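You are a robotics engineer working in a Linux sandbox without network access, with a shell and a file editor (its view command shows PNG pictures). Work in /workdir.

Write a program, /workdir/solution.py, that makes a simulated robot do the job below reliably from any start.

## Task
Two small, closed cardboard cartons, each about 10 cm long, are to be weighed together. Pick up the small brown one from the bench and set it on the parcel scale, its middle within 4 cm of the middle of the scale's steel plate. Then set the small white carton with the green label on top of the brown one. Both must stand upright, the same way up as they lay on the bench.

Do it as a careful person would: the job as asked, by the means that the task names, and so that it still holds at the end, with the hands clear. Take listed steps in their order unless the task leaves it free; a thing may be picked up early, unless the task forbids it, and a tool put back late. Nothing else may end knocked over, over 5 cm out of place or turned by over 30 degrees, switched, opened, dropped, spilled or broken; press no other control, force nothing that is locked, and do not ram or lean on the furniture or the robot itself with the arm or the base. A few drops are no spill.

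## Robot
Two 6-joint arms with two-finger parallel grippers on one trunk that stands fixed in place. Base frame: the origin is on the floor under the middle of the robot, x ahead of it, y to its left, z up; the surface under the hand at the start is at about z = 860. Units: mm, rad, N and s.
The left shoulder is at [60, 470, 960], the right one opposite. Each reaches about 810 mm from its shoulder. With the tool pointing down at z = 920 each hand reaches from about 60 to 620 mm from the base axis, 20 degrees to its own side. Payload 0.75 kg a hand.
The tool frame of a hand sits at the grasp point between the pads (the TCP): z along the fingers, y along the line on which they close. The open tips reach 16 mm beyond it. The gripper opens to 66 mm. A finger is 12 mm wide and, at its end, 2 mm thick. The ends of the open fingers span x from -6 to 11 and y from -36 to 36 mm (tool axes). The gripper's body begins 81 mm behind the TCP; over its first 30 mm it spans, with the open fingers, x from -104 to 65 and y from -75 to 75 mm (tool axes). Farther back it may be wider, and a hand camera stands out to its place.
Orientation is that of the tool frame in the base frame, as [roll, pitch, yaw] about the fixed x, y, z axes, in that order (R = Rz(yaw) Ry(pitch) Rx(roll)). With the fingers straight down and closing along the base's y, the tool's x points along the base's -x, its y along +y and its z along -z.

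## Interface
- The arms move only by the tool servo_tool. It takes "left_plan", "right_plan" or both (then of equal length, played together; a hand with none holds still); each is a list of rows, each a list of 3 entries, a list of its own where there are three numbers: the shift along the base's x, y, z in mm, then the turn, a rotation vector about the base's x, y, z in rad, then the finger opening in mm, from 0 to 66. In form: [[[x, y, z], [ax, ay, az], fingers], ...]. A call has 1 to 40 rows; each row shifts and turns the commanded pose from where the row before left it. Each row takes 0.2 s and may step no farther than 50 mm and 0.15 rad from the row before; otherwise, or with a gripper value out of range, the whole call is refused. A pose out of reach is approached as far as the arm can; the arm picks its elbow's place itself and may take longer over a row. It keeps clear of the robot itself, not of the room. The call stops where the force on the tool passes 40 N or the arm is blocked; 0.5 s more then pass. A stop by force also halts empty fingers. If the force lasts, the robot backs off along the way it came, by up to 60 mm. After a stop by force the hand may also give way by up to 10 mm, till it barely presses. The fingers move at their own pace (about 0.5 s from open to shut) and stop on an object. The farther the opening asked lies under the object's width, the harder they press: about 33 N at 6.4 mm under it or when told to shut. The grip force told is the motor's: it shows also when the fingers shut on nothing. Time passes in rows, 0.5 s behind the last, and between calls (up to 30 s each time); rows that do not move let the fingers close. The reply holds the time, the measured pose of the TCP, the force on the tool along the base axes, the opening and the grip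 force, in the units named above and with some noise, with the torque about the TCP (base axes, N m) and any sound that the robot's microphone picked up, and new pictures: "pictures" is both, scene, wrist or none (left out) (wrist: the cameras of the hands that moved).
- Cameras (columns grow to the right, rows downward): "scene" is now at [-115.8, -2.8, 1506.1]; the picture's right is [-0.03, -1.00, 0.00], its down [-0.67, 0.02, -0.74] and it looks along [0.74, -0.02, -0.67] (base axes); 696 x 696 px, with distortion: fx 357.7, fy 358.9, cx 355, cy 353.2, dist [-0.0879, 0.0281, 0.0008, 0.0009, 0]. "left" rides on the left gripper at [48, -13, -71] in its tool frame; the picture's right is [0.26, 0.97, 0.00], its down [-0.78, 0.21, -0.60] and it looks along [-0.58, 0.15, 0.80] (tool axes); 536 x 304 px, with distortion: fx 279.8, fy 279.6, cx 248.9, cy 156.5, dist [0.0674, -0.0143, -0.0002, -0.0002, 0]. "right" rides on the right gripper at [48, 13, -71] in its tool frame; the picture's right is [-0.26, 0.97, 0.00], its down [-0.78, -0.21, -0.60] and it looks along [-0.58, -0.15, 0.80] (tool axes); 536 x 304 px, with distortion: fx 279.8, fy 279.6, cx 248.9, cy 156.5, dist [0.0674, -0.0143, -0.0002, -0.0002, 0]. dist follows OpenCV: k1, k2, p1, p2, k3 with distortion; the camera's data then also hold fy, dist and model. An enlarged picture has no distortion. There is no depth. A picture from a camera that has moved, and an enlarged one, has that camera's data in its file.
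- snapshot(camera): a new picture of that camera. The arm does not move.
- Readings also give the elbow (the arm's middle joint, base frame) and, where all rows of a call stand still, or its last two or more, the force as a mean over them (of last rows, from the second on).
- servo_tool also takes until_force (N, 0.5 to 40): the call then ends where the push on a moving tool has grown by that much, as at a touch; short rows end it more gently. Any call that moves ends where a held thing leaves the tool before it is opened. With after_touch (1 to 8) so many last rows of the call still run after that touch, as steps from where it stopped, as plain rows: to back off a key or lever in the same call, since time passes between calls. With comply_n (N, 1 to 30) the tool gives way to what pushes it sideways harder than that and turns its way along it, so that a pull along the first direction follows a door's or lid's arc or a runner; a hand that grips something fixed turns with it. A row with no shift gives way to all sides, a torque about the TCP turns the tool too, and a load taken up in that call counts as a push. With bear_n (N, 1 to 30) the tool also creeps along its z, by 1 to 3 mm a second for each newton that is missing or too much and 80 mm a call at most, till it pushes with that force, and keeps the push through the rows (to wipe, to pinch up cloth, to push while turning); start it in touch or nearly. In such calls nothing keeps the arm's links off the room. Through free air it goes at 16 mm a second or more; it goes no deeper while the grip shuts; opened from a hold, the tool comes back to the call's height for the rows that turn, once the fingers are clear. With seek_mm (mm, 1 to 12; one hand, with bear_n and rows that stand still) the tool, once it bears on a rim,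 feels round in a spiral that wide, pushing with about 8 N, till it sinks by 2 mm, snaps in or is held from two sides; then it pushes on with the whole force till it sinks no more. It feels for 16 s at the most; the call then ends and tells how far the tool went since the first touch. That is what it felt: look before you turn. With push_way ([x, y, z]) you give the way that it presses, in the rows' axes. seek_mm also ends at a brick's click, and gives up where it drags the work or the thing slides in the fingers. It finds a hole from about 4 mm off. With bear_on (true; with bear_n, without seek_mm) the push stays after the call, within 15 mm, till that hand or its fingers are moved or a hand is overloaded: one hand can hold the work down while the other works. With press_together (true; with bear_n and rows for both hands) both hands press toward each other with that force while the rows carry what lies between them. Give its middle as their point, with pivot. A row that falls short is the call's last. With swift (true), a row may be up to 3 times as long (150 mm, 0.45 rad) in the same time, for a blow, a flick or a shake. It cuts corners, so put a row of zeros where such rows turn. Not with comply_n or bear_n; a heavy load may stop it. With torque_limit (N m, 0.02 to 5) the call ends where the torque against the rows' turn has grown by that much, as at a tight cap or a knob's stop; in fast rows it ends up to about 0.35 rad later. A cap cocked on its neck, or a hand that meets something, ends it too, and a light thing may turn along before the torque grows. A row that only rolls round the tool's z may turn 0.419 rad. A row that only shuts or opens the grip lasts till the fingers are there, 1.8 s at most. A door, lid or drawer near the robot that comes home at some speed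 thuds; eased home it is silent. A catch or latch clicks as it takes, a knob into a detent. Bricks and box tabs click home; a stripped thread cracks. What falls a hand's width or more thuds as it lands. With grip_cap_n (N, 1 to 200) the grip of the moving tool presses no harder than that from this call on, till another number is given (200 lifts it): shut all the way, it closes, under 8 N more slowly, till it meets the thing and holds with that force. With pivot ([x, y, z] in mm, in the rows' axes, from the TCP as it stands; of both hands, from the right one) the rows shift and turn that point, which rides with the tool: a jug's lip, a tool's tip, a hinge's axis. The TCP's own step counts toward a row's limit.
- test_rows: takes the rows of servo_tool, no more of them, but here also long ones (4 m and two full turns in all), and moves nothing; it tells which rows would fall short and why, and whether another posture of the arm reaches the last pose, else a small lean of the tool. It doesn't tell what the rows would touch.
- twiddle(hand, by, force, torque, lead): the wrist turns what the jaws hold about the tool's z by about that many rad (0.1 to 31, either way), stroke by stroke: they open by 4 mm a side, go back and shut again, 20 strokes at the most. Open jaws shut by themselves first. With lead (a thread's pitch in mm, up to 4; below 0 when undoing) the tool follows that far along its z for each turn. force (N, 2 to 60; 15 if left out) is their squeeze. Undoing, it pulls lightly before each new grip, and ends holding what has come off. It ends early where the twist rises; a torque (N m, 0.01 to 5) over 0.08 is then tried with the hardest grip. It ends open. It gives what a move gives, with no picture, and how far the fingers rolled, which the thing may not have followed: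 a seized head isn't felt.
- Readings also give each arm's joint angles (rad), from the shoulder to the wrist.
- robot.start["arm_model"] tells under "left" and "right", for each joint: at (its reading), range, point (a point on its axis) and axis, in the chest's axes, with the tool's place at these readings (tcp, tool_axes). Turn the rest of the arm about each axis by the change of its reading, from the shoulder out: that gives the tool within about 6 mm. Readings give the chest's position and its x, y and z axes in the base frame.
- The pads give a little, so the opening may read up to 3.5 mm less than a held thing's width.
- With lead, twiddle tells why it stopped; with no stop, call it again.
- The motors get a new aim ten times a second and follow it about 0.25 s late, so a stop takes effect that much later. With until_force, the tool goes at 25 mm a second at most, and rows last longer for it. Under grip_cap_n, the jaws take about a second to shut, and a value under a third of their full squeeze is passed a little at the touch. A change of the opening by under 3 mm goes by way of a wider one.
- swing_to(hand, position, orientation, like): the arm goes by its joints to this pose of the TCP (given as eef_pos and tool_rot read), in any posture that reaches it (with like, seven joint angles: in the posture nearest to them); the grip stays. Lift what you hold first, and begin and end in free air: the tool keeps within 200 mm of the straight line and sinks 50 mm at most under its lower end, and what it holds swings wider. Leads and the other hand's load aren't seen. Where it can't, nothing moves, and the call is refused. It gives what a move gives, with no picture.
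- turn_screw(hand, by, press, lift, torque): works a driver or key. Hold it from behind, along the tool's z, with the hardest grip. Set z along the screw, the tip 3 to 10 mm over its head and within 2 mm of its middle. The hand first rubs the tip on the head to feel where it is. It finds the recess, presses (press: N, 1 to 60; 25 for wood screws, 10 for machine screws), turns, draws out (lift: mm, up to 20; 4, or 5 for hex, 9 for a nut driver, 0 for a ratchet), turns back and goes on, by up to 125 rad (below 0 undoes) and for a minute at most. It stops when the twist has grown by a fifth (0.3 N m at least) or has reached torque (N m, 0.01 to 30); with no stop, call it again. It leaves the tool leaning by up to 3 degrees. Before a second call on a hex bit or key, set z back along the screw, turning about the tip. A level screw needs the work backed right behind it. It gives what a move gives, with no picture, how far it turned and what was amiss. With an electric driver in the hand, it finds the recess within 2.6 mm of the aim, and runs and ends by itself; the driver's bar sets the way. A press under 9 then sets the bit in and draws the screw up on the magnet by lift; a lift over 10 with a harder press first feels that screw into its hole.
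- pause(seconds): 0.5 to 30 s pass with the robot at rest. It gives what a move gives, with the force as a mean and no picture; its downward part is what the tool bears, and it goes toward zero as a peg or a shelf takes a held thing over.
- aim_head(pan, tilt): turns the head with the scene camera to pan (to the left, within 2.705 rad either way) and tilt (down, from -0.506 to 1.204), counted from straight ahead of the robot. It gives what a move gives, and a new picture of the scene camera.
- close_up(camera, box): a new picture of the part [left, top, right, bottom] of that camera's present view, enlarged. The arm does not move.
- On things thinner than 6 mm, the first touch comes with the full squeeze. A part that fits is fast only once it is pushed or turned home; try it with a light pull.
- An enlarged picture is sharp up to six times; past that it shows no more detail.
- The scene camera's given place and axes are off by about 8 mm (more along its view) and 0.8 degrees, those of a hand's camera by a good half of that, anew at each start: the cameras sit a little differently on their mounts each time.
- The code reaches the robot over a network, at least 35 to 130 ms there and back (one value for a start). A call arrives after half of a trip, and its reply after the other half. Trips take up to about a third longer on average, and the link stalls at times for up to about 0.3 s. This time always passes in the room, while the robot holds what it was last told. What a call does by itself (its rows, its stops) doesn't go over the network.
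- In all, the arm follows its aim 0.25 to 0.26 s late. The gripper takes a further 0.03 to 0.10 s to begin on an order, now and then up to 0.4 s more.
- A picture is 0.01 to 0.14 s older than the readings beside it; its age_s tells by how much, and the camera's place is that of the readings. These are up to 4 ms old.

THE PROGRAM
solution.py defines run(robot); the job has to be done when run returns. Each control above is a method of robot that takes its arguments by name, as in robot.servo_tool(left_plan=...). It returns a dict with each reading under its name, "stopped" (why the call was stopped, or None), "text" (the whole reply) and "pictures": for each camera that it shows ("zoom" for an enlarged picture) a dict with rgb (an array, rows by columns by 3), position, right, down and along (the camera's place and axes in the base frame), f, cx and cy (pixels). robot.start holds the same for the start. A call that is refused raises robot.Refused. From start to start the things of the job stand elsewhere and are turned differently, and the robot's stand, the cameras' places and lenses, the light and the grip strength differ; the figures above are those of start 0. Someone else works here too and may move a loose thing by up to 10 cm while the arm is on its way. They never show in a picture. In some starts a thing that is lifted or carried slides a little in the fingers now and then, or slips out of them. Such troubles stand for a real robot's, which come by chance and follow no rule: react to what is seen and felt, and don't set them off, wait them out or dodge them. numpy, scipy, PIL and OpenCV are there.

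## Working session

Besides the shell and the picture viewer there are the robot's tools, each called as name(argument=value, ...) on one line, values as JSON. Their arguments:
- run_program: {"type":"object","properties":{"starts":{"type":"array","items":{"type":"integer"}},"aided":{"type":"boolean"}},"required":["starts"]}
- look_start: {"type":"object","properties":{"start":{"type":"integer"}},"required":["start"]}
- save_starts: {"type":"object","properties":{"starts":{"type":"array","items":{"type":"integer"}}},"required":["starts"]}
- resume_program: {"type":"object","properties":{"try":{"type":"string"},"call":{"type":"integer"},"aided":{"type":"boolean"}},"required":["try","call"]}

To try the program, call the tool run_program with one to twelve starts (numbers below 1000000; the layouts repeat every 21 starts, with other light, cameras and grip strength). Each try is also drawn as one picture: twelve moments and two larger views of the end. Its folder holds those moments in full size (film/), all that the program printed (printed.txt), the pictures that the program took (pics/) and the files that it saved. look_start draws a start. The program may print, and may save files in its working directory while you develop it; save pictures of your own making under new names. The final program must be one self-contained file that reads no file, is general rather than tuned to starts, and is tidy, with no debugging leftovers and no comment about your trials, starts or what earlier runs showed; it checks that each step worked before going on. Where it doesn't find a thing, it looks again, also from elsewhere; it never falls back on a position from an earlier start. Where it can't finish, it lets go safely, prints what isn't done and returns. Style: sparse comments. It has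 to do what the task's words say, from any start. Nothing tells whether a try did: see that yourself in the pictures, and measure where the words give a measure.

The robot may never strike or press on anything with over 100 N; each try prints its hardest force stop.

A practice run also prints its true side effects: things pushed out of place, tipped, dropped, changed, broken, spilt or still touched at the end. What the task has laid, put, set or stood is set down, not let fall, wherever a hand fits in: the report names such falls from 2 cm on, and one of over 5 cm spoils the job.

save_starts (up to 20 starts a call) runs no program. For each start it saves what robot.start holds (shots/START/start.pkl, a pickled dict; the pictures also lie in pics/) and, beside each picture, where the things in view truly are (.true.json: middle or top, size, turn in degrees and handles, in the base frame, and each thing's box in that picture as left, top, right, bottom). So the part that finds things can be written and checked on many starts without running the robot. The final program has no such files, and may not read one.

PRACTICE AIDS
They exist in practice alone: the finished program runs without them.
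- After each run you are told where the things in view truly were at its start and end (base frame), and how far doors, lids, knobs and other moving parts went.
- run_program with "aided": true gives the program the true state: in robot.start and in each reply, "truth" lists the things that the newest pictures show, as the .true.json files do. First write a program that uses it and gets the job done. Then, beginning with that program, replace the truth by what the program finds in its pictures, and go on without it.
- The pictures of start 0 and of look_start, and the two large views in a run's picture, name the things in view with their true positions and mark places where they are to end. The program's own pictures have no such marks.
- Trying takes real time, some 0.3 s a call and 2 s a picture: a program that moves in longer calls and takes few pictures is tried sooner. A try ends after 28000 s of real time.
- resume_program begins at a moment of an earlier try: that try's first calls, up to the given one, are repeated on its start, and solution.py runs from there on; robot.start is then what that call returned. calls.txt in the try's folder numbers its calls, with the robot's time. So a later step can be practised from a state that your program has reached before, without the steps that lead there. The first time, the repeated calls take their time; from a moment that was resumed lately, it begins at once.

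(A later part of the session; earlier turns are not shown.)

```bash
cd /workdir; cat > solution.py <<'E'
import numpy as np, pickle, cv2
from scipy.spatial.transform import Rotation as Rot
LOG=[]
def pose(r,h): return np.array(r[h+'_eef_pos']), Rot.from_euler('xyz',r[h+'_tool_rot']).as_matrix()
DOWN=np.diag([-1.,1,-1])
def ori(psi,th): return Rot.from_euler('ZY',[psi,-th]).as_matrix()@DOWN
def ik(side,p,R):
    S=np.array([60,470*side,960.]); W=p-200*R[...,2]-S
    az=np.arctan2(W[...,1],W[...,0]); r=np.hypot(W[...,0],W[...,1]); d=np.hypot(r,W[...,2])
    a,b=305.94,300.
    bend=np.arccos(np.clip((d*d-a*a-b*b)/(2*a*b),-1,1))
    up=np.arctan2(r,W[...,2])-np.arctan2(b*np.sin(bend),a+b*np.cos(bend))
    f=up+bend
    ex=np.stack([np.sin(f)*np.cos(az),np.sin(f)*np.sin(az),np.cos(f)],-1)
    ey=np.stack([-np.sin(az),np.cos(az),0*az],-1); ez=np.cross(ex,ey)
    z=R[...,2]; dot=lambda u,v:(u*v).sum(-1)
    pitch=np.arccos(np.clip(dot(z,ex),-1,1)); roll=np.arctan2(dot(z,ey),-dot(z,ez))
    spin=np.arctan2(dot(R[...,1],ex),-dot(R[...,0],ex))
    return np.stack([-side*az,up-.1974,0*az,bend+.1974,roll,pitch,spin],-1),d
def proj(p,P):
    R=np.array([p['right'],p['down'],p['along']]); q=(np.array(P)-p['position'])@R.T
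    x=q[...,0]/q[...,2]; y=q[...,1]/q[...,2]; k=p['dist']; r=x*x+y*y; d=1+k[0]*r+k[1]*r*r
    return x*d*p['f']+p['cx'], y*d*p['fy']+p['cy']
def run(robot):
    s=robot.start
    cmd={h:pose(s,h) for h in('left','right')}
    def rows(h,p1,R1,g=66,n=None):
        p0,R0=cmd[h]; p1=np.array(p1,float)
        rv=Rot.from_matrix(R1@R0.T).as_rotvec(); d=p1-p0
        n=n or max(1,int(np.ceil(max(np.linalg.norm(d)/35,np.linalg.norm(rv)/.12))))
        cmd[h]=(p1,R1)
        return [[list(map(float,d/n)),list(map(float,rv/n)),g]]*n
    def log(t,r):
        if r['stopped']: print(t,r['stopped'])
        LOG.append((t,r)); return r
    log('start',s)
    r=log('park',robot.servo_tool(left_plan=rows('left',[230,520,1080],DOWN,66,16),right_plan=rows('right',[230,-520,1080],DOWN,66,16),pictures='both'))
    p=r['pictures']['scene']; T=r['truth']
    u,v=proj(p,[[200,400,860],[750,400,860],[200,-350,860],[750,-350,860]])
    log('wide',robot.close_up(camera='scene',box=[max(0,int(u.min())),int(v.min()),min(696,int(u.max())),int(v.max())]))
    C=[t for t in T if t['name']=='spares carton']
    for t in C:
        u,v=proj(p,t['centre']); log('cu',robot.close_up(camera='scene',box=[int(u-58),int(v-58),int(u+58),int(v+58)]))
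    u,v=proj(p,[t for t in T if 'top' in t][0]['top']); log('cus',robot.close_up(camera='scene',box=[int(u-115),int(v-105),int(u+115),int(v+125)]))
    for g in (33,0):
        Z=[[[0,0,0],[0,0,0],g]]*4
        log('g%d'%g,robot.servo_tool(left_plan=Z,right_plan=Z,pictures='wrist'))
    for k,t in enumerate(C):
        c=np.array(t['centre'])+[0,0,7]; best=None
        for f in (0,np.pi):
            psi=(np.radians(t['yaw'])+f+np.pi)%(2*np.pi)-np.pi
            for th in np.radians(np.arange(-20,56,5)):
                R=ori(psi,th); q,d=ik(1,c+[0,0,50],R)
                cost=abs(th-(0.1 if k==0 else .35))+max(0,d-585)*.1+10*(abs(q[6])>2.7)+10*(q[5]<.4)+(abs(psi)>1.7)*.5
                if best is None or cost<best[0]: best=(cost,psi,th,d)
        _,psi,th,d=best; print(k,np.round(best,2)); R=ori(psi,th)
        rr=rows('left',[300,250,1040],ori(psi/2,th/2))+rows('left',c+[0,0,50]-70*R[:,2],R)
        log('hov%d_2'%k,robot.servo_tool(left_plan=rr[:40],pictures='wrist'))
        r=log('hov%d_1'%k,robot.servo_tool(left_plan=rows('left',c+[0,0,50]-25*R[:,2],R),pictures='wrist'))
        r=log('hov%d_0'%k,robot.servo_tool(left_plan=rows('left',c+[0,0,50],R,n=2),pictures='both'))
        print(np.round(pose(r,'left')[0]-cmd['left'][0],1),r['left_contact_force'])
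        robot.servo_tool(left_plan=rows('left',c+[0,0,50]-70*R[:,2],R))
    pickle.dump(LOG,open('log.pkl','wb'))
E
df -h /workdir | tail -1
```

```text
/dev/vda        252G  1.5G   80G   2% /
```

run_program(starts=[0,1,2,3], aided=true)

```text
start 0: the program ran to its end; ended at 22 s after 15 calls; force stops 0; side effects: none; picture: runs/004_start0/film.png
truly, at the start (base frame, mm): spares carton middle [302.0, 240.0, 882.0], turned 68.0 degrees; parcel scale top [396.0, -200.0, 916.0], turned -179.0 degrees; spares carton middle [503.0, 133.0, 882.0], turned 111.0 degrees; tare key middle [302.0, -34.0, 900.0], slid to -0.0 (shut 0.0, open 2.0); parcel scale middle [395.0, -168.0, 888.0], turned -179.0 degrees; label drawer middle [379.0, -40.0, 723.0], slid to 0.0 (shut 0.0, open 360.0); tape measure middle [239.0, -400.0, 893.0], turned -90.0 degrees; front carton flap middle [714.0, 300.0, 1038.0], turned to 112.0 degrees (shut 0.0, open 112.0)
truly, at the end (base frame, mm): spares carton middle [302.0, 240.0, 882.0], turned 68.0 degrees; parcel scale top [396.0, -200.0, 916.0], turned -179.0 degrees; spares carton middle [503.0, 133.0, 882.0], turned 111.0 degrees; tape measure middle [239.0, -400.0, 893.0], turned -90.0 degrees; front carton flap middle [714.0, 300.0, 1038.0], turned to 112.0 degrees (shut 0.0, open 112.0); tare key middle [302.0, -34.0, 900.0], slid to -0.0 (shut 0.0, open 2.0); label drawer middle [379.0, -40.0, 723.0], slid to 0.0 (shut 0.0, open 360.0); right carton flap middle [830.0, 149.0, 1031.0], turned to 112.0 degrees (shut 0.0, open 112.0); parcel scale middle [395.0, -168.0, 888.0], turned -179.0 degrees; packing carton middle [830.0, 300.0, 925.0], turned -90.0 degrees; tape drawer middle [378.0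, -520.0, 723.0], slid to 0.0 (shut 0.0, open 360.0); packing slip middle [580.0, -460.0, 860.0]; marker pen middle [540.0, -730.0, 869.0], turned -75.0 degrees
truly, parts that move: tare key slides from 0 (shut) to 2 (open) mm: -0 at the start, -0 to -0 on the way, -0 at the end; label drawer slides from 0 (shut) to 360 (open) mm: 0 at the start, 0 to 0 on the way, 0 at the end; front carton flap turns from 0 (shut) to 112 (open) degrees: 112 at the start, 112 to 112 on the way, 112 at the end; tape drawer slides from 0 (shut) to 360 (open) mm: 0 at the start, 0 to 0 on the way, 0 at the end; right carton flap turns from 0 (shut) to 112 (open) degrees: 112 at the start, 112 to 112 on the way, 112 at the end
0 [1.0000e-02 1.1900e+00 9.0000e-02 3.8446e+02]
[-2.   0.2  8.8] [0.5, -0.9, 5.2]
1 [ 0.0000e+00 -1.2000e+00  3.5000e-01  5.2688e+02]
[0.4 2.7 4.1] [2.5, -0.1, 5.1]

start 1: the program ran to its end; ended at 22 s after 15 calls; force stops 0; side effects: none; picture: runs/004_start1/film.png
truly, at the start (base frame, mm): spares carton middle [454.0, 119.0, 882.0], turned -34.0 degrees; parcel scale top [630.0, -175.0, 916.0], turned -178.0 degrees; spares carton middle [681.0, 149.0, 882.0], turned 12.0 degrees; tare key middle [536.0, -9.0, 900.0], slid to -0.0 (shut 0.0, open 2.0); tape measure middle [450.0, -404.0, 893.0], turned -90.0 degrees; parcel scale middle [629.0, -143.0, 888.0], turned -178.0 degrees; label drawer middle [429.0, -90.0, 723.0], slid to 0.0 (shut 0.0, open 360.0); front carton flap middle [764.0, 250.0, 1038.0], turned to 112.0 degrees (shut 0.0, open 112.0)
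truly, at the end (base frame, mm): spares carton middle [454.0, 119.0, 882.0], turned -34.0 degrees; parcel scale top [630.0, -175.0, 916.0], turned -178.0 degrees; spares carton middle [678.0, 148.0, 882.0], turned 11.0 degrees; tare key middle [536.0, -9.0, 900.0], slid to -0.0 (shut 0.0, open 2.0); front carton flap middle [764.0, 250.0, 1038.0], turned to 112.0 degrees (shut 0.0, open 112.0); right carton flap middle [880.0, 99.0, 1031.0], turned to 112.0 degrees (shut 0.0, open 112.0); packing carton middle [880.0, 250.0, 925.0], turned -90.0 degrees; parcel scale middle [629.0, -143.0, 888.0], turned -178.0 degrees; tape measure middle [450.0, -404.0, 893.0], turned -90.0 degrees; left carton flap middle [880.0, 401.0, 1031.0], turned to 112.0 degrees (shut 0.0, open 112.0); label drawer middle [429.0, -90.0, 723.0], slid to 0.0 (shut 0.0, open 360.0); back carton flap middle [996.0, 250.0, 1038.0], turned to 112.0 degrees (shut 0.0, open 112.0); tape drawer middle [429.0, -570.0, 723.0], slid to 0.0 (shut 0.0, open 360.0)
truly, parts that move: tare key slides from 0 (shut) to 2 (open) mm: -0 at the start, -0 to -0 on the way, -0 at the end; label drawer slides from 0 (shut) to 360 (open) mm: 0 at the start, 0 to 0 on the way, 0 at the end; front carton flap turns from 0 (shut) to 112 (open) degrees: 112 at the start, 112 to 112 on the way, 112 at the end; tape drawer slides from 0 (shut) to 360 (open) mm: 0 at the start, 0 to 0 on the way, 0 at the end; right carton flap turns from 0 (shut) to 112 (open) degrees: 112 at the start, 112 to 112 on the way, 112 at the end; left carton flap turns from 0 (shut) to 112 (open) degrees: 112 at the start, 112 to 112 on the way, 112 at the end; back carton flap turns from 0 (shut) to 112 (open) degrees: 112 at the start,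 112 to 112 on the way, 112 at the end
0 [ 1.0000e-02 -5.9000e-01  9.0000e-02  5.4063e+02]
[-1.2  0.2  3.5] [1.4, -1.5, 5.1]
1 [1.0300e+00 2.1000e-01 9.6000e-01 5.8919e+02]
[-3.1 -0.2 -4.4] [-22.0, 17.2, -1.0]

start 2: the program ran to its end; ended at 22 s after 15 calls; force stops 0; side effects: none; picture: runs/004_start2/film.png
truly, at the start (base frame, mm): spares carton middle [421.0, 112.0, 882.0], turned -9.0 degrees; parcel scale top [543.0, -92.0, 916.0], turned -90.0 degrees; spares carton middle [700.0, 173.0, 882.0], turned -168.0 degrees; tare key middle [375.0, -182.0, 900.0], slid to -0.0 (shut 0.0, open 2.0); parcel scale middle [510.0, -92.0, 888.0], turned -90.0 degrees; tape measure middle [400.0, -361.0, 893.0], turned -90.0 degrees; label drawer middle [379.0, 60.0, 723.0], slid to 0.0 (shut 0.0, open 360.0); front carton flap middle [714.0, 400.0, 1038.0], turned to 112.0 degrees (shut 0.0, open 112.0)
truly, at the end (base frame, mm): spares carton middle [421.0, 112.0, 882.0], turned -9.0 degrees; parcel scale top [543.0, -92.0, 916.0], turned -90.0 degrees; spares carton middle [697.0, 173.0, 882.0], turned -169.0 degrees; right carton flap middle [830.0, 249.0, 1031.0], turned to 112.0 degrees (shut 0.0, open 112.0); front carton flap middle [714.0, 400.0, 1038.0], turned to 112.0 degrees (shut 0.0, open 112.0); packing carton middle [830.0, 400.0, 925.0], turned -90.0 degrees; parcel scale middle [510.0, -92.0, 888.0], turned -90.0 degrees; tape measure middle [400.0, -361.0, 893.0], turned -90.0 degrees; label drawer middle [379.0, 60.0, 723.0], slid to 0.0 (shut 0.0, open 360.0); back carton flap middle [946.0, 400.0, 1038.0], turned to 112.0 degrees (shut 0.0, open 112.0); marker pen middle [540.0, -630.0, 869.0], turned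 -75.0 degrees; tape drawer middle [378.0, -420.0, 723.0], slid to 0.0 (shut 0.0, open 360.0); tare key middle [375.0, -182.0, 900.0], slid to -0.0 (shut 0.0, open 2.0); left carton flap middle [830.0, 551.0, 1031.0], turned to 112.0 degrees (shut 0.0, open 112.0); packing slip middle [580.0, -360.0, 860.0]
truly, parts that move: tare key slides from 0 (shut) to 2 (open) mm: -0 at the start, -0 to -0 on the way, -0 at the end; label drawer slides from 0 (shut) to 360 (open) mm: 0 at the start, 0 to 0 on the way, 0 at the end; front carton flap turns from 0 (shut) to 112 (open) degrees: 112 at the start, 112 to 112 on the way, 112 at the end; tape drawer slides from 0 (shut) to 360 (open) mm: 0 at the start, 0 to 0 on the way, 0 at the end; right carton flap turns from 0 (shut) to 112 (open) degrees: 112 at the start, 112 to 112 on the way, 112 at the end; back carton flap turns from 0 (shut) to 112 (open) degrees: 112 at the start, 112 to 112 on the way, 112 at the end; left carton flap turns from 0 (shut) to 112 (open) degrees: 112 at the start, 112 to 112 on the way, 112 at the end
0 [ 1.0000e-02 -1.6000e-01  9.0000e-02  5.2552e+02]
[-2.   0.8  4.8] [2.9, -3.8, 5.6]
1 [1.1500e+00 2.1000e-01 9.6000e-01 5.9038e+02]
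[-2.9  0.4 -6.1] [-26.6, 19.7, -0.9]

start 3: the program ran to its end; ended at 22 s after 15 calls; force stops 0; side effects: none; picture: runs/004_start3/film.png
truly, at the start (base frame, mm): spares carton middle [383.0, 126.0, 882.0], turned 65.0 degrees; parcel scale top [540.0, -150.0, 916.0], turned -90.0 degrees; spares carton middle [646.0, 99.0, 882.0], turned 128.0 degrees; tare key middle [372.0, -240.0, 900.0], slid to -0.0 (shut 0.0, open 2.0); parcel scale middle [507.0, -150.0, 888.0], turned -90.0 degrees; label drawer middle [379.0, -140.0, 723.0], slid to 0.0 (shut 0.0, open 360.0); tape measure middle [400.0, -400.0, 893.0], turned -90.0 degrees
truly, at the end (base frame, mm): spares carton middle [383.0, 126.0, 882.0], turned 65.0 degrees; parcel scale top [540.0, -150.0, 916.0], turned -90.0 degrees; spares carton middle [646.0, 99.0, 882.0], turned 128.0 degrees; front carton flap middle [714.0, 200.0, 1038.0], turned to 112.0 degrees (shut 0.0, open 112.0); packing carton middle [830.0, 200.0, 925.0], turned -90.0 degrees; right carton flap middle [830.0, 49.0, 1031.0], turned to 112.0 degrees (shut 0.0, open 112.0); tape measure middle [400.0, -400.0, 893.0], turned -90.0 degrees; left carton flap middle [830.0, 351.0, 1031.0], turned to 112.0 degrees (shut 0.0, open 112.0); parcel scale middle [507.0, -150.0, 888.0], turned -90.0 degrees; back carton flap middle [946.0, 200.0, 1038.0], turned to 112.0 degrees (shut 0.0, open 112.0); tare key middle [372.0, -240.0, 900.0], slid to -0.0 (shut 0.0, open 2.0); tape drawer middle [378.0, -620.0, 723.0], slid to 0.0 (shut 0.0, open 360.0); packing slip middle [580.0, -560.0, 860.0]; label drawer middle [379.0, -140.0, 723.0], slid to 0.0 (shut 0.0, open 360.0)
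truly, parts that move: tare key slides from 0 (shut) to 2 (open) mm: -0 at the start, -0 to -0 on the way, -0 at the end; label drawer slides from 0 (shut) to 360 (open) mm: 0 at the start, 0 to 0 on the way, 0 at the end; tape drawer slides from 0 (shut) to 360 (open) mm: 0 at the start, 0 to 0 on the way, 0 at the end; front carton flap turns from 0 (shut) to 112 (open) degrees: 112 at the start, 112 to 112 on the way, 112 at the end; right carton flap turns from 0 (shut) to 112 (open) degrees: 112 at the start, 112 to 112 on the way, 112 at the end; left carton flap turns from 0 (shut) to 112 (open) degrees: 112 at the start, 112 to 112 on the way, 112 at the end; back carton flap turns from 0 (shut) to 112 (open) degrees: 112 at the start, 112 to 112 on the way, 112 at the end
0 [1.0000e-02 1.1300e+00 9.0000e-02 5.1073e+02]
[-2.2  1.   6.9] [1.9, -2.0, 6.1]
1 [ 4.4000e-01 -9.1000e-01  7.9000e-01  5.7516e+02]
[-1.2  4.9 -3.3] [-27.0, 13.3, -2.0]
```

```bash
cd /workdir; cat > work/a3.py <<'E'
import pickle,cv2,numpy as np
def L(i): return dict(pickle.load(open(f'runs/004_start{i}/log.pkl','rb')))
def g(l,t,c='left'): return l[t]['pictures'][c]['rgb'][...,::-1]
a=L(0);b=L(2);c=L(3)
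rows=[[g(a,'park'),g(a,'g33'),g(a,'g0')],[g(a,'hov0_2'),g(a,'hov0_0'),g(a,'hov1_0')],[g(b,'hov0_0'),g(b,'hov1_2'),g(b,'hov1_0')],[g(c,'hov0_0'),g(c,'hov1_2'),g(c,'hov1_0')]]
cv2.imwrite('work/m.png',np.vstack([np.hstack(r) for r in rows]))
print([t for t in a['hov0_0']['truth']][:3])
E
python work/a3.py
```

```text
[{'name': 'spares carton', 'centre': [302.0, 240.0, 882.0], 'size': [100.0, 60.0, 45.0], 'yaw': 68.0, 'tilt': 0, 'foot_top_z': [860.0, 905.0]}, {'name': 'parcel scale', 'top': [396.0, -200.0, 916.0], 'size': [270.0, 250.0], 'yaw': -179.0}, {'name': 'spares carton', 'centre': [503.0, 133.0, 882.0], 'size': [100.0, 60.0, 45.0], 'yaw': 111.0, 'tilt': 0, 'foot_top_z': [860.0, 905.0]}]
```

View /workdir/work/m.png

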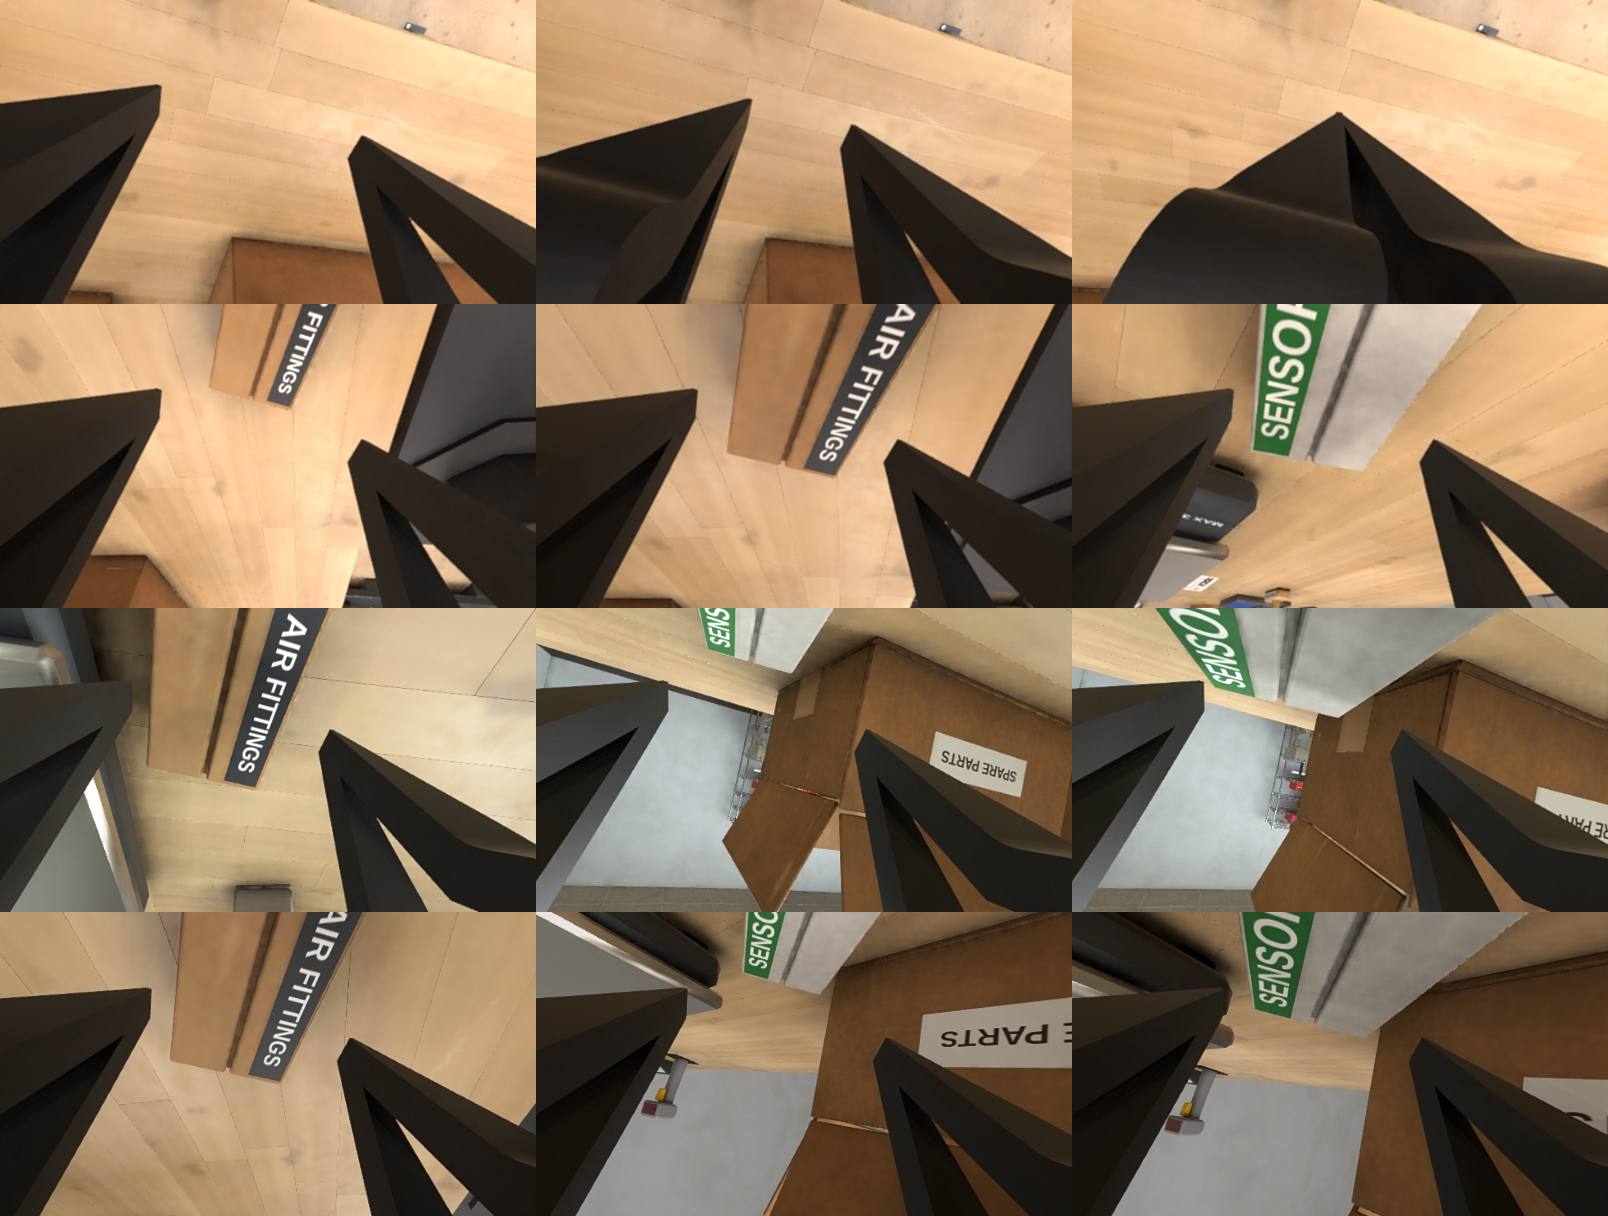

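```bash
cd /workdir; cat > work/cm.py <<'E'
import pickle,cv2,numpy as np,glob,json
from scipy.spatial.transform import Rotation as Rot
np.set_printoptions(precision=2,suppress=True,linewidth=160)
def proj(p,P):
    R=np.array([p['right'],p['down'],p['along']]); q=(np.array(P)-p['position'])@R.T
    x=q[...,0]/q[...,2]; y=q[...,1]/q[...,2]; k=p.get('dist',np.zeros(5)); r=x*x+y*y; d=1+k[0]*r+k[1]*r*r
    return x*d*p['f']+p['cx'], y*d*p.get('fy',p['f'])+p['cy']
def Rz(a): return Rot.from_euler('z',a).as_matrix()
def load(d): return pickle.load(open(d+'/log.pkl','rb'))
E
cat > work/a4.py <<'E'
import sys; sys.path.insert(0,'work')
from cm import *
rows=[]
for i in range(4):
    L=load(f'runs/004_start{i}')
    if i in(1,2): print([(t,[x['centre'] for x in r.get('truth',[]) if x['name']=='spares carton']) for t,r in L if t.startswith('hov')])
    T=[x for x in L[1][1]['truth'] if x['name']=='spares carton']
    cu=[r['pictures']['zoom'] for t,r in L if t=='cu']; row=[]
    for t,p in zip(T,cu):
        X,Y=np.meshgrid(np.arange(-75,75,.25),np.arange(55,-55,-.25))
        P=np.stack([X,Y,X*0],-1)@Rz(np.radians(t['yaw'])).T+[*t['centre'][:2],905]
        u,v=proj(p,P); row.append(cv2.remap(p['rgb'][...,::-1],u.astype('f4'),v.astype('f4'),cv2.INTER_CUBIC))
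    rows.append(np.hstack(row))
cv2.imwrite('work/m.png',np.vstack(rows[:3]))
E
python work/a4.py
```

```text
[('hov0_2', [[454.0, 119.0, 882.0], [681.0, 149.0, 882.0]]), ('hov0_1', [[454.0, 119.0, 882.0], [681.0, 149.0, 882.0]]), ('hov0_0', [[454.0, 119.0, 882.0], [681.0, 149.0, 882.0]]), ('hov1_2', [[454.0, 119.0, 882.0], [681.0, 149.0, 882.0]]), ('hov1_1', [[454.0, 119.0, 882.0], [681.0, 149.0, 882.0]]), ('hov1_0', [[454.0, 119.0, 882.0], [681.0, 149.0, 882.0]])]
[('hov0_2', [[421.0, 112.0, 882.0], [700.0, 173.0, 882.0]]), ('hov0_1', [[421.0, 112.0, 882.0], [700.0, 173.0, 882.0]]), ('hov0_0', [[421.0, 112.0, 882.0], [700.0, 173.0, 882.0]]), ('hov1_2', [[421.0, 112.0, 882.0], [700.0, 173.0, 882.0]]), ('hov1_1', [[421.0, 112.0, 882.0], [700.0, 173.0, 882.0]]), ('hov1_0', [[421.0, 112.0, 882.0], [700.0, 173.0, 882.0]])]
```

View /workdir/work/m.png

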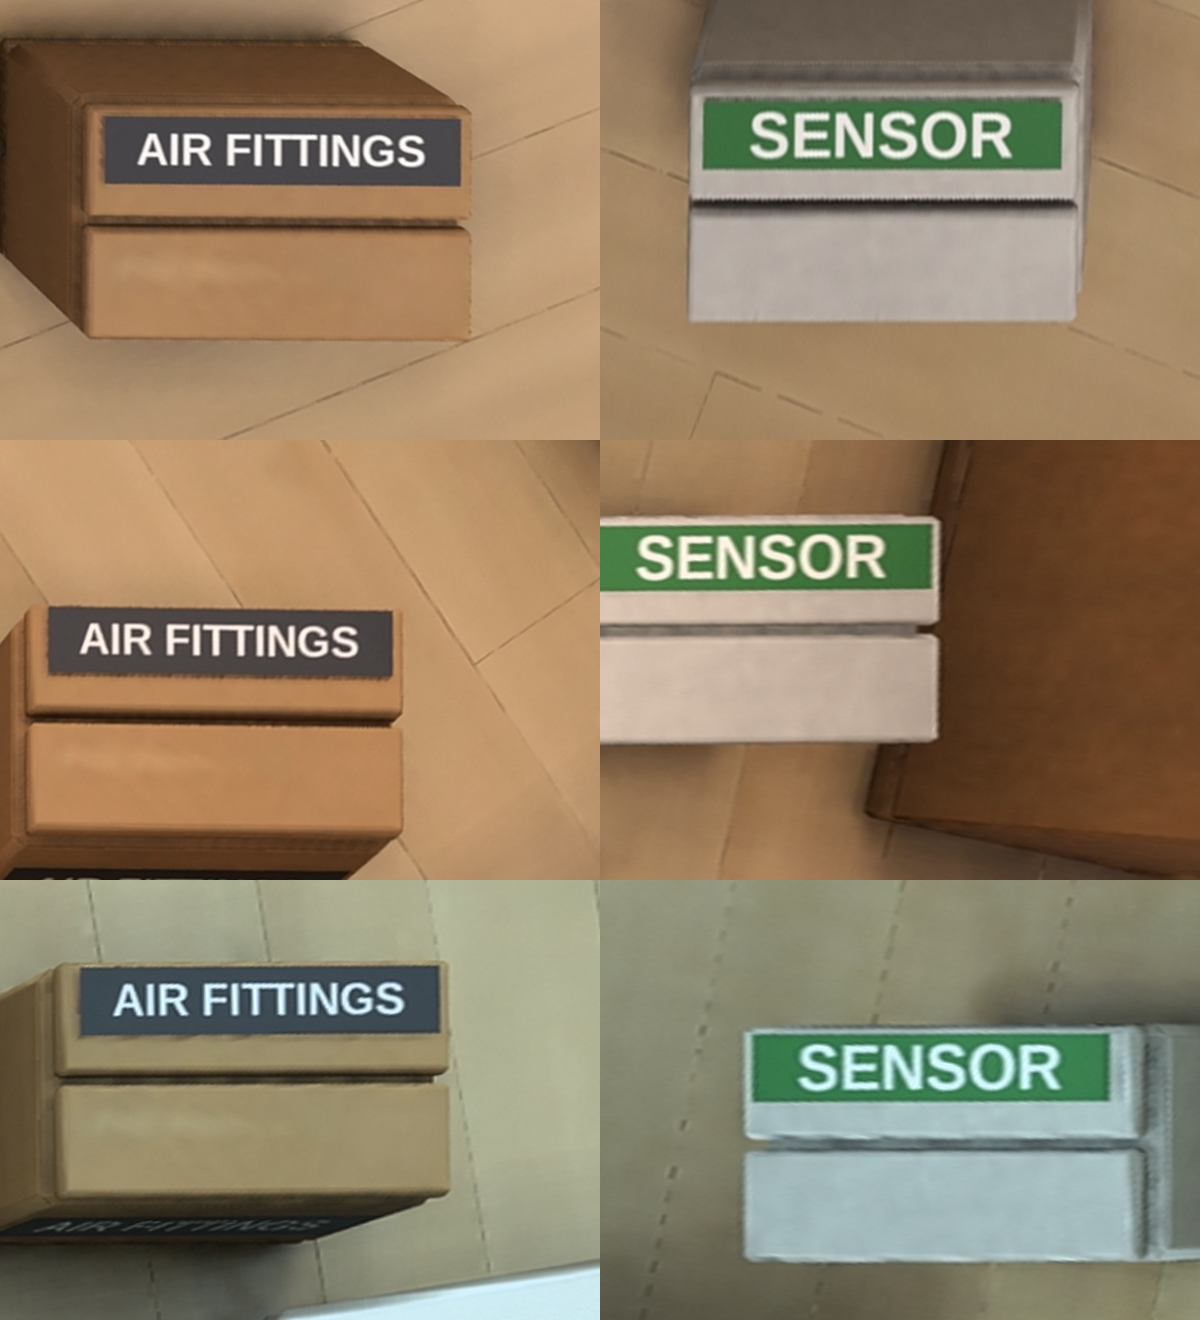

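```bash
cd /workdir; cat > work/a5.py <<'E'
import sys; sys.path.insert(0,'work')
from cm import *
rows=[]
for i,h in((0,'left'),(2,'left'),(3,'right')):
    L=dict(load(f'runs/004_start{i}')); row=[]
    for t in('park','g33'):
        im=L[t]['pictures'][h]['rgb'][50:230,60:440,::-1]
        im=(255*(im/255.)**.5).astype('u1')
        row.append(cv2.resize(im,None,fx=2,fy=2,interpolation=cv2.INTER_CUBIC))
        print(L[t][h+'_finger_gap'],{k:v for k,v in L[t]['pictures'][h].items() if k in('f','cx','cy','dist')})
    rows.append(np.hstack(row))
cv2.imwrite('work/m.png',np.vstack(rows))
for i in range(8):
    s=pickle.load(open(f'shots/{i}/start.pkl','rb'))
    for h in('left','right'):
        p=s['pictures'][h]; R=Rot.from_euler('xyz',s[h+'_tool_rot']).as_matrix()
        print(h,R.T@(p['position']-s[h+'_eef_pos']),np.round(R.T@p['along'],3).tolist(),np.round(R.T@p['right'],3).tolist(),p['f'],p['cx'],p['cy'],p['rgb'].shape)
E
python work/a5.py
```

```text
65.8 {'f': 279.8, 'cx': 248.9, 'cy': 156.5, 'dist': array([ 0.07, -0.01, -0.  , -0.  ,  0.  ])}
33.1 {'f': 279.8, 'cx': 248.9, 'cy': 156.5, 'dist': array([ 0.07, -0.01, -0.  , -0.  ,  0.  ])}
65.9 {'f': 279.8, 'cx': 248.9, 'cy': 156.5, 'dist': array([ 0.07, -0.01, -0.  , -0.  ,  0.  ])}
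32.8 {'f': 279.8, 'cx': 248.9, 'cy': 156.5, 'dist': array([ 0.07, -0.01, -0.  , -0.  ,  0.  ])}
66.2 {'f': 279.8, 'cx': 248.9, 'cy': 156.5, 'dist': array([ 0.07, -0.01, -0.  , -0.  ,  0.  ])}
33.0 {'f': 279.8, 'cx': 248.9, 'cy': 156.5, 'dist': array([ 0.07, -0.01, -0.  , -0.  ,  0.  ])}
left [ 48.54 -13.   -71.75] [-0.576, 0.154, 0.803] [0.256, 0.967, -0.001] 279.8 248.9 156.5 (304, 536, 3)
right [ 48.67  13.69 -70.74] [-0.576, -0.152, 0.803] [-0.256, 0.967, -0.001] 279.8 248.9 156.5 (304, 536, 3)
left [ 48.71 -12.91 -71.75] [-0.577, 0.154, 0.802] [0.256, 0.967, -0.001] 279.8 248.9 156.5 (304, 536, 3)
right [ 47.67  13.84 -70.58] [-0.577, -0.152, 0.802] [-0.254, 0.967, -0.0] 279.8 248.9 156.5 (304, 536, 3)
left [ 48.3  -13.   -71.61] [-0.576, 0.153, 0.803] [0.257, 0.966, 0.0] 279.8 248.9 156.5 (304, 536, 3)
right [ 48.01  13.93 -70.62] [-0.578, -0.153, 0.802] [-0.255, 0.967, 0.0] 279.8 248.9 156.5 (304, 536, 3)
left [ 48.04 -13.16 -71.88] [-0.576, 0.153, 0.803] [0.255, 0.967, -0.001] 279.8 248.9 156.5 (304, 536, 3)
right [ 49.26  12.83 -70.39] [-0.577, -0.151, 0.803] [-0.255, 0.967, -0.002] 279.8 248.9 156.5 (304, 536, 3)
left [ 47.34 -12.87 -71.82] [-0.578, 0.152, 0.802] [0.256, 0.967, 0.001] 279.8 248.9 156.5 (304, 536, 3)
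right [ 48.97  11.79 -70.71] [-0.577, -0.155, 0.802] [-0.257, 0.966, 0.001] 279.8 248.9 156.5 (304, 536, 3)
left [ 47.78 -12.86 -71.38] [-0.577, 0.154, 0.802] [0.257, 0.966, -0.001] 279.8 248.9 156.5 (304, 536, 3)
right [ 48.74  12.18 -70.39] [-0.577, -0.153, 0.802] [-0.256, 0.967, 0.0] 279.8 248.9 156.5 (304, 536, 3)
left [ 48.18 -13.25 -71.53] [-0.577, 0.154, 0.802] [0.256, 0.967, -0.0] 279.8 248.9 156.5 (304, 536, 3)
right [ 48.8   13.18 -70.83] [-0.578, -0.153, 0.802] [-0.255, 0.967, 0.0] 279.8 248.9 156.5 (304, 536, 3)
left [ 47.76 -13.26 -71.63] [-0.576, 0.152, 0.803] [0.256, 0.967, 0.0] 279.8 248.9 156.5 (304, 536, 3)
right [ 46.34  11.9  -67.17] [-0.577, -0.154, 0.802] [-0.256, 0.967, 0.001] 279.8 248.9 156.5 (304, 536, 3)
```

View /workdir/work/m.png

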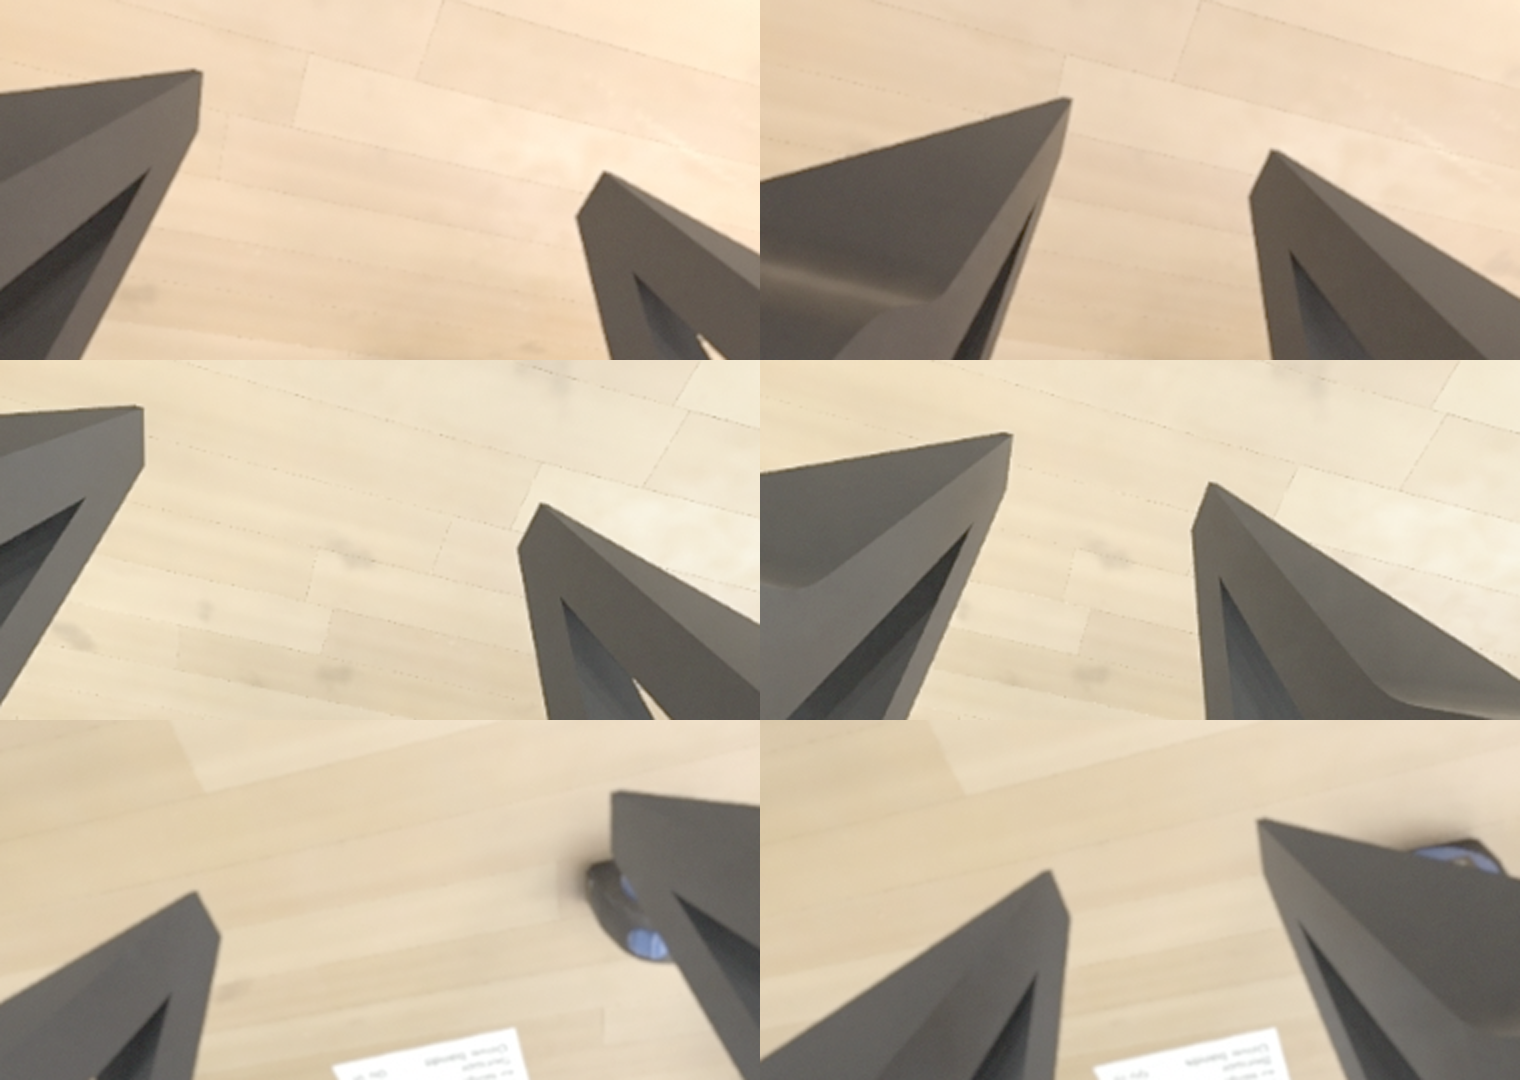

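```bash
cd /workdir; cat > work/fing.py <<'E'
import sys; sys.path.insert(0,'work')
from cm import *
from scipy.optimize import least_squares
from scipy.ndimage import map_coordinates
def mount(side):
    al=np.array([-.577,.153*side,.8023]); al/=np.linalg.norm(al); ri=np.array([.256*side,.9667,0]); ri-=al*(ri@al); ri/=np.linalg.norm(ri)
    return np.array([48.,-13*side,-71.]),np.array([ri,np.cross(al,ri),al])
def cam(p,side,e):
    t,R=mount(side); R=R@Rot.from_rotvec(e[3:]).as_matrix().T
    return dict(p,position=t+e[:3],right=R[0],down=R[1],along=R[2])
def segs(m,gap):
    # m: tip a(x,y,z) tip b(x,y,z), outer start(x,y), outer end(x,y), inner start (x,y), inner end(x,y)
    S=np.array([[[m[6],m[7],14],[m[8],m[9],-12]],[m[0:3],m[3:6]],[[m[10],m[11],13],[m[12],m[13],-25]]],float)
    S[...,1]+=gap/2
    return np.concatenate([S,S*[1,-1,1]])
m0=np.array([6,0,16,-6,0,16, 7,2,18,10, -7,0,-22,0.])
p0=dict(load('runs/004_start0'))['park']['pictures']['left']
def lines(p,S):
    u,v=proj(p,S); return np.stack([u,v],-1)
obs=[(3,(161,85.5)),(3,(60,97)),(4,(161,85.5)),(4,(159,115.5)),(5,(159,115.5)),(5,(100,229.5)),(0,(362.5,135.5)),(0,(439.5,180)),(1,(362.5,135.5)),(1,(348,158.5)),(2,(348,158.5)),(2,(365,229.5))]
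def f(x):
    L=lines(cam(p0,1,np.r_[x[14:],0,0,0]),segs(x[:14],65.8)); r=[]
    for k,q in obs:
        d=L[k,1]-L[k,0]; r.append((d[0]*(q[1]-L[k,0,1])-d[1]*(q[0]-L[k,0,0]))/np.hypot(*d))
    return np.r_[r,(x[:14]-m0)*np.r_[[.5]*6,.3,.5,.05,.05,.3,.5,.05,.3],x[14:]*.1]
x=least_squares(f,np.r_[m0,0,0,0]).x; print(x); m=x[:14]
tt=np.linspace(.15,.85,10)
def samples(p,side,e,m,gap):
    S=segs(m,gap); c=cam(p,side,e)
    P=S[:,:1]+(S[:,1:]-S[:,:1])*tt[None,:,None]
    a=lines(c,P); d=lines(c,P+(S[:,1:]-S[:,:1])*.01)-a; d/=np.linalg.norm(d,axis=-1,keepdims=True)
    n=np.stack([d[...,1],-d[...,0]],-1)*np.array([-1,1,1,1,-1,-1])[:,None,None]*-1
    return a.reshape(-1,2),n.reshape(-1,2)
pics=[]
for i in range(4):
    L=dict(load(f'runs/004_start{i}'))
    for h,side in(('left',1),('right',-1)):
        pics.append((side,[(L[t]['pictures'][h],L[t][h+'_finger_gap']) for t in('park','g33')]))
for i in range(4,40):
    s=pickle.load(open(f'shots/{i}/start.pkl','rb'))
    for h,side in(('left',1),('right',-1)): pics.append((side,[(s['pictures'][h],65.9)]))
def gray(p): return cv2.GaussianBlur(p['rgb'].astype('f4').mean(2),(0,0),.7)
def at(g,q): return map_coordinates(g,[q[...,1],q[...,0]],order=1,mode='nearest')
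a,n=samples(p0,1,np.r_[x[14:],0,0,0],m,65.8); g=gray(p0); print((at(g,a+3*n)-at(g,a-3*n)).reshape(6,-1).mean(1))
sg=np.repeat(np.sign((at(g,a+3*n)-at(g,a-3*n)).reshape(6,-1).mean(1)),10)[:,None]
E=[];G=[]
for side,pl in pics:
    G.append([gray(p) for p,_ in pl]); best=(-1,); lg=np.log(G[-1][0]+10)
    for dz in(-12,-6,0,6,12):
        e=np.r_[mount(side)[1][2]*dz,0,0,0]; a,n=samples(pl[0][0],side,e,m,66); n=n*sg
        D=np.stack(np.meshgrid(np.arange(-36,37,3),np.arange(-36,37,3)),-1).reshape(-1,1,2)
        s=np.clip(at(lg,a+D+3*n)-at(lg,a+D-3*n),-.3,.5).mean(1); k=s.argmax()
        if s[k]>best[0]: best=(s[k],e,a+D[k])
    E.append(np.r_[least_squares(lambda t:(samples(pl[0][0],side,np.r_[t,0,0,0],m,66)[0]-best[2]).ravel(),best[1][:3]).x,0,0,0])
E=np.array(E)
def measure(k,rng):
    side,pl=pics[k]; o=[]
    for (p,gap),g in zip(pl,G[k]):
        a,n=samples(p,side,E[k],m,gap); n=n*sg; s=np.arange(-rng,rng+.01,.25)
        q=a[:,None]+s[None,:,None]*n[:,None]; d=at(g,q+.75*n[:,None])-at(g,q-.75*n[:,None]); j=d.argmax(1); mx=d.max(1)
        w=np.clip(d-.5*mx[:,None],0,None)*(abs(s-s[j][:,None])<2); off=(w*s).sum(1)/(w.sum(1)+1e-6)
        o.append((a+off[:,None]*n,n,(mx>15)&(a[:,0]>3)&(a[:,0]<532)&(a[:,1]<300)))
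    return o
def res(k,e,m,o):
    side,pl=pics[k]
    return np.concatenate([((samples(p,side,e,m,gap)[0]-q)*n).sum(1)*ok for (p,gap),(q,n,ok) in zip(pl,o)])
pr=np.r_[[1/4.]*3,[1/.008]*3]
for it,rng in enumerate((8,5,4,3,2,2,2)):
    H=np.zeros((14,14)); b=np.zeros(14); st=[]; rms=[]
    for k in range(len(pics)):
        o=measure(k,rng); r=res(k,E[k],m,o)
        Je=np.stack([(res(k,E[k]+d,m,o)-r)/1e-4 for d in np.eye(6)*1e-4],1); Jm=np.stack([(res(k,E[k],m+d,o)-r)/1e-4 for d in np.eye(14)*1e-4],1)
        w=1/(1+(r/(rng/4))**2)/.6**2
        A=Je.T@(Je*w[:,None])+np.diag(pr**2); B=Je.T@(Jm*w[:,None]); c=Je.T@(w*r)+pr**2*E[k]
        H+=Jm.T@(Jm*w[:,None])-B.T@np.linalg.solve(A,B); b+=Jm.T@(w*r)-B.T@np.linalg.solve(A,c); st.append((A,B,c)); rms.append(np.median(abs(r)))
    H+=np.eye(14)*.05; H[0,0]+=1e3; H[3,3]+=1e3
    dm=-np.linalg.solve(H,b); m=m+dm
    for k,(A,B,c) in enumerate(st): E[k]-=np.linalg.solve(A,c+B@dm)
    print(it,np.median(rms),np.max(rms),m)
print(E[:8]*np.r_[1,1,1,57,57,57]); print(E.mean(0)*np.r_[1,1,1,57,57,57],E.std(0)*np.r_[1,1,1,57,57,57],abs(E).max(0))
print(np.sort(rms)[-10:])
E
python work/fing.py
```

```text
[  5.99  -0.51  15.44  -6.    -0.54  15.72   5.76   2.69   7.45  23.91  -5.12  -0.05 -18.8    3.71  -3.54  -3.04   8.41]
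[ 93.14 166.06 122.72 123.89 126.86 123.94]
0 1.3247774943538833 2.9306438701440474 [  5.99   0.06  15.28  -6.    -0.13  14.58   9.32   1.86  15.43  10.7   -1.41   0.11 -15.29   3.94]
1 0.18667282441257224 0.8592103818607922 [  5.99  -0.14  15.23  -6.     0.32  13.89   9.31   2.36  14.72  13.1   -1.25   0.14 -14.91   3.87]
2 0.09982776810037057 0.43432100233676674 [  5.99  -0.22  15.32  -6.     0.48  13.55   9.28   2.45  14.61  13.4   -1.25   0.14 -14.91   3.87]
3 0.08634067835273256 0.18649560438669346 [  5.99  -0.25  15.36  -6.     0.55  13.39   9.27   2.48  14.6   13.43  -1.26   0.14 -14.9    3.87]
4 0.08116412532903863 0.18181904756104064 [  5.99  -0.25  15.38  -6.     0.58  13.35   9.26   2.49  14.6   13.43  -1.28   0.14 -14.88   3.86]
5 0.08126761677637681 0.184239304799914 [  5.99  -0.26  15.42  -6.     0.59  13.24   9.26   2.5   14.59  13.43  -1.28   0.15 -14.88   3.86]
6 0.08243767152532136 0.18933992824543266 [  5.99  -0.26  15.47  -6.     0.6   13.11   9.26   2.5   14.59  13.44  -1.29   0.15 -14.88   3.86]
[[-0.16 -3.93  5.83 -0.17  0.21 -0.5 ]
 [-2.14 -4.55 -1.97  0.32  0.09  0.12]
 [-3.59  3.6   4.19  0.06 -0.17 -0.05]
 [ 4.04  0.6  -1.05 -0.05 -0.   -0.18]
 [ 1.01  6.47  0.62 -0.23 -0.07  0.26]
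 [ 2.9  -5.08 -3.4  -0.36  0.08  0.31]
 [-0.74  0.45  2.42  0.02  0.23 -0.03]
 [ 1.24 -3.39  6.65  0.37  0.41  0.12]]
[-0.    0.35  0.   -0.    0.   -0.01] [3.45 2.83 4.98 0.2  0.2  0.27] [ 9.92  6.87 11.82  0.01  0.01  0.01]
[0.1  0.11 0.11 0.11 0.13 0.13 0.13 0.14 0.17 0.19]
```

```bash
cd /workdir
python -c "
import sys; sys.path.insert(0,'work')
from cm import *
a=[dict(load(f'runs/004_start{i}')) for i in range(4)]
ims=[cv2.resize(l['cus']['pictures']['zoom']['rgb'][...,::-1],(480,480),interpolation=cv2.INTER_AREA) for l in a]
w=[l['wide']['pictures']['zoom']['rgb'][...,::-1] for l in a]; print([x.shape for x in w])
w=[cv2.resize(x,(720,330)) for x in w[1:3]]
cv2.imwrite('work/m.png',np.vstack([np.hstack(ims[:3]),np.hstack(w)]))
"
```

```text
[(696, 696, 3), (696, 696, 3), (696, 696, 3), (696, 696, 3)]
```

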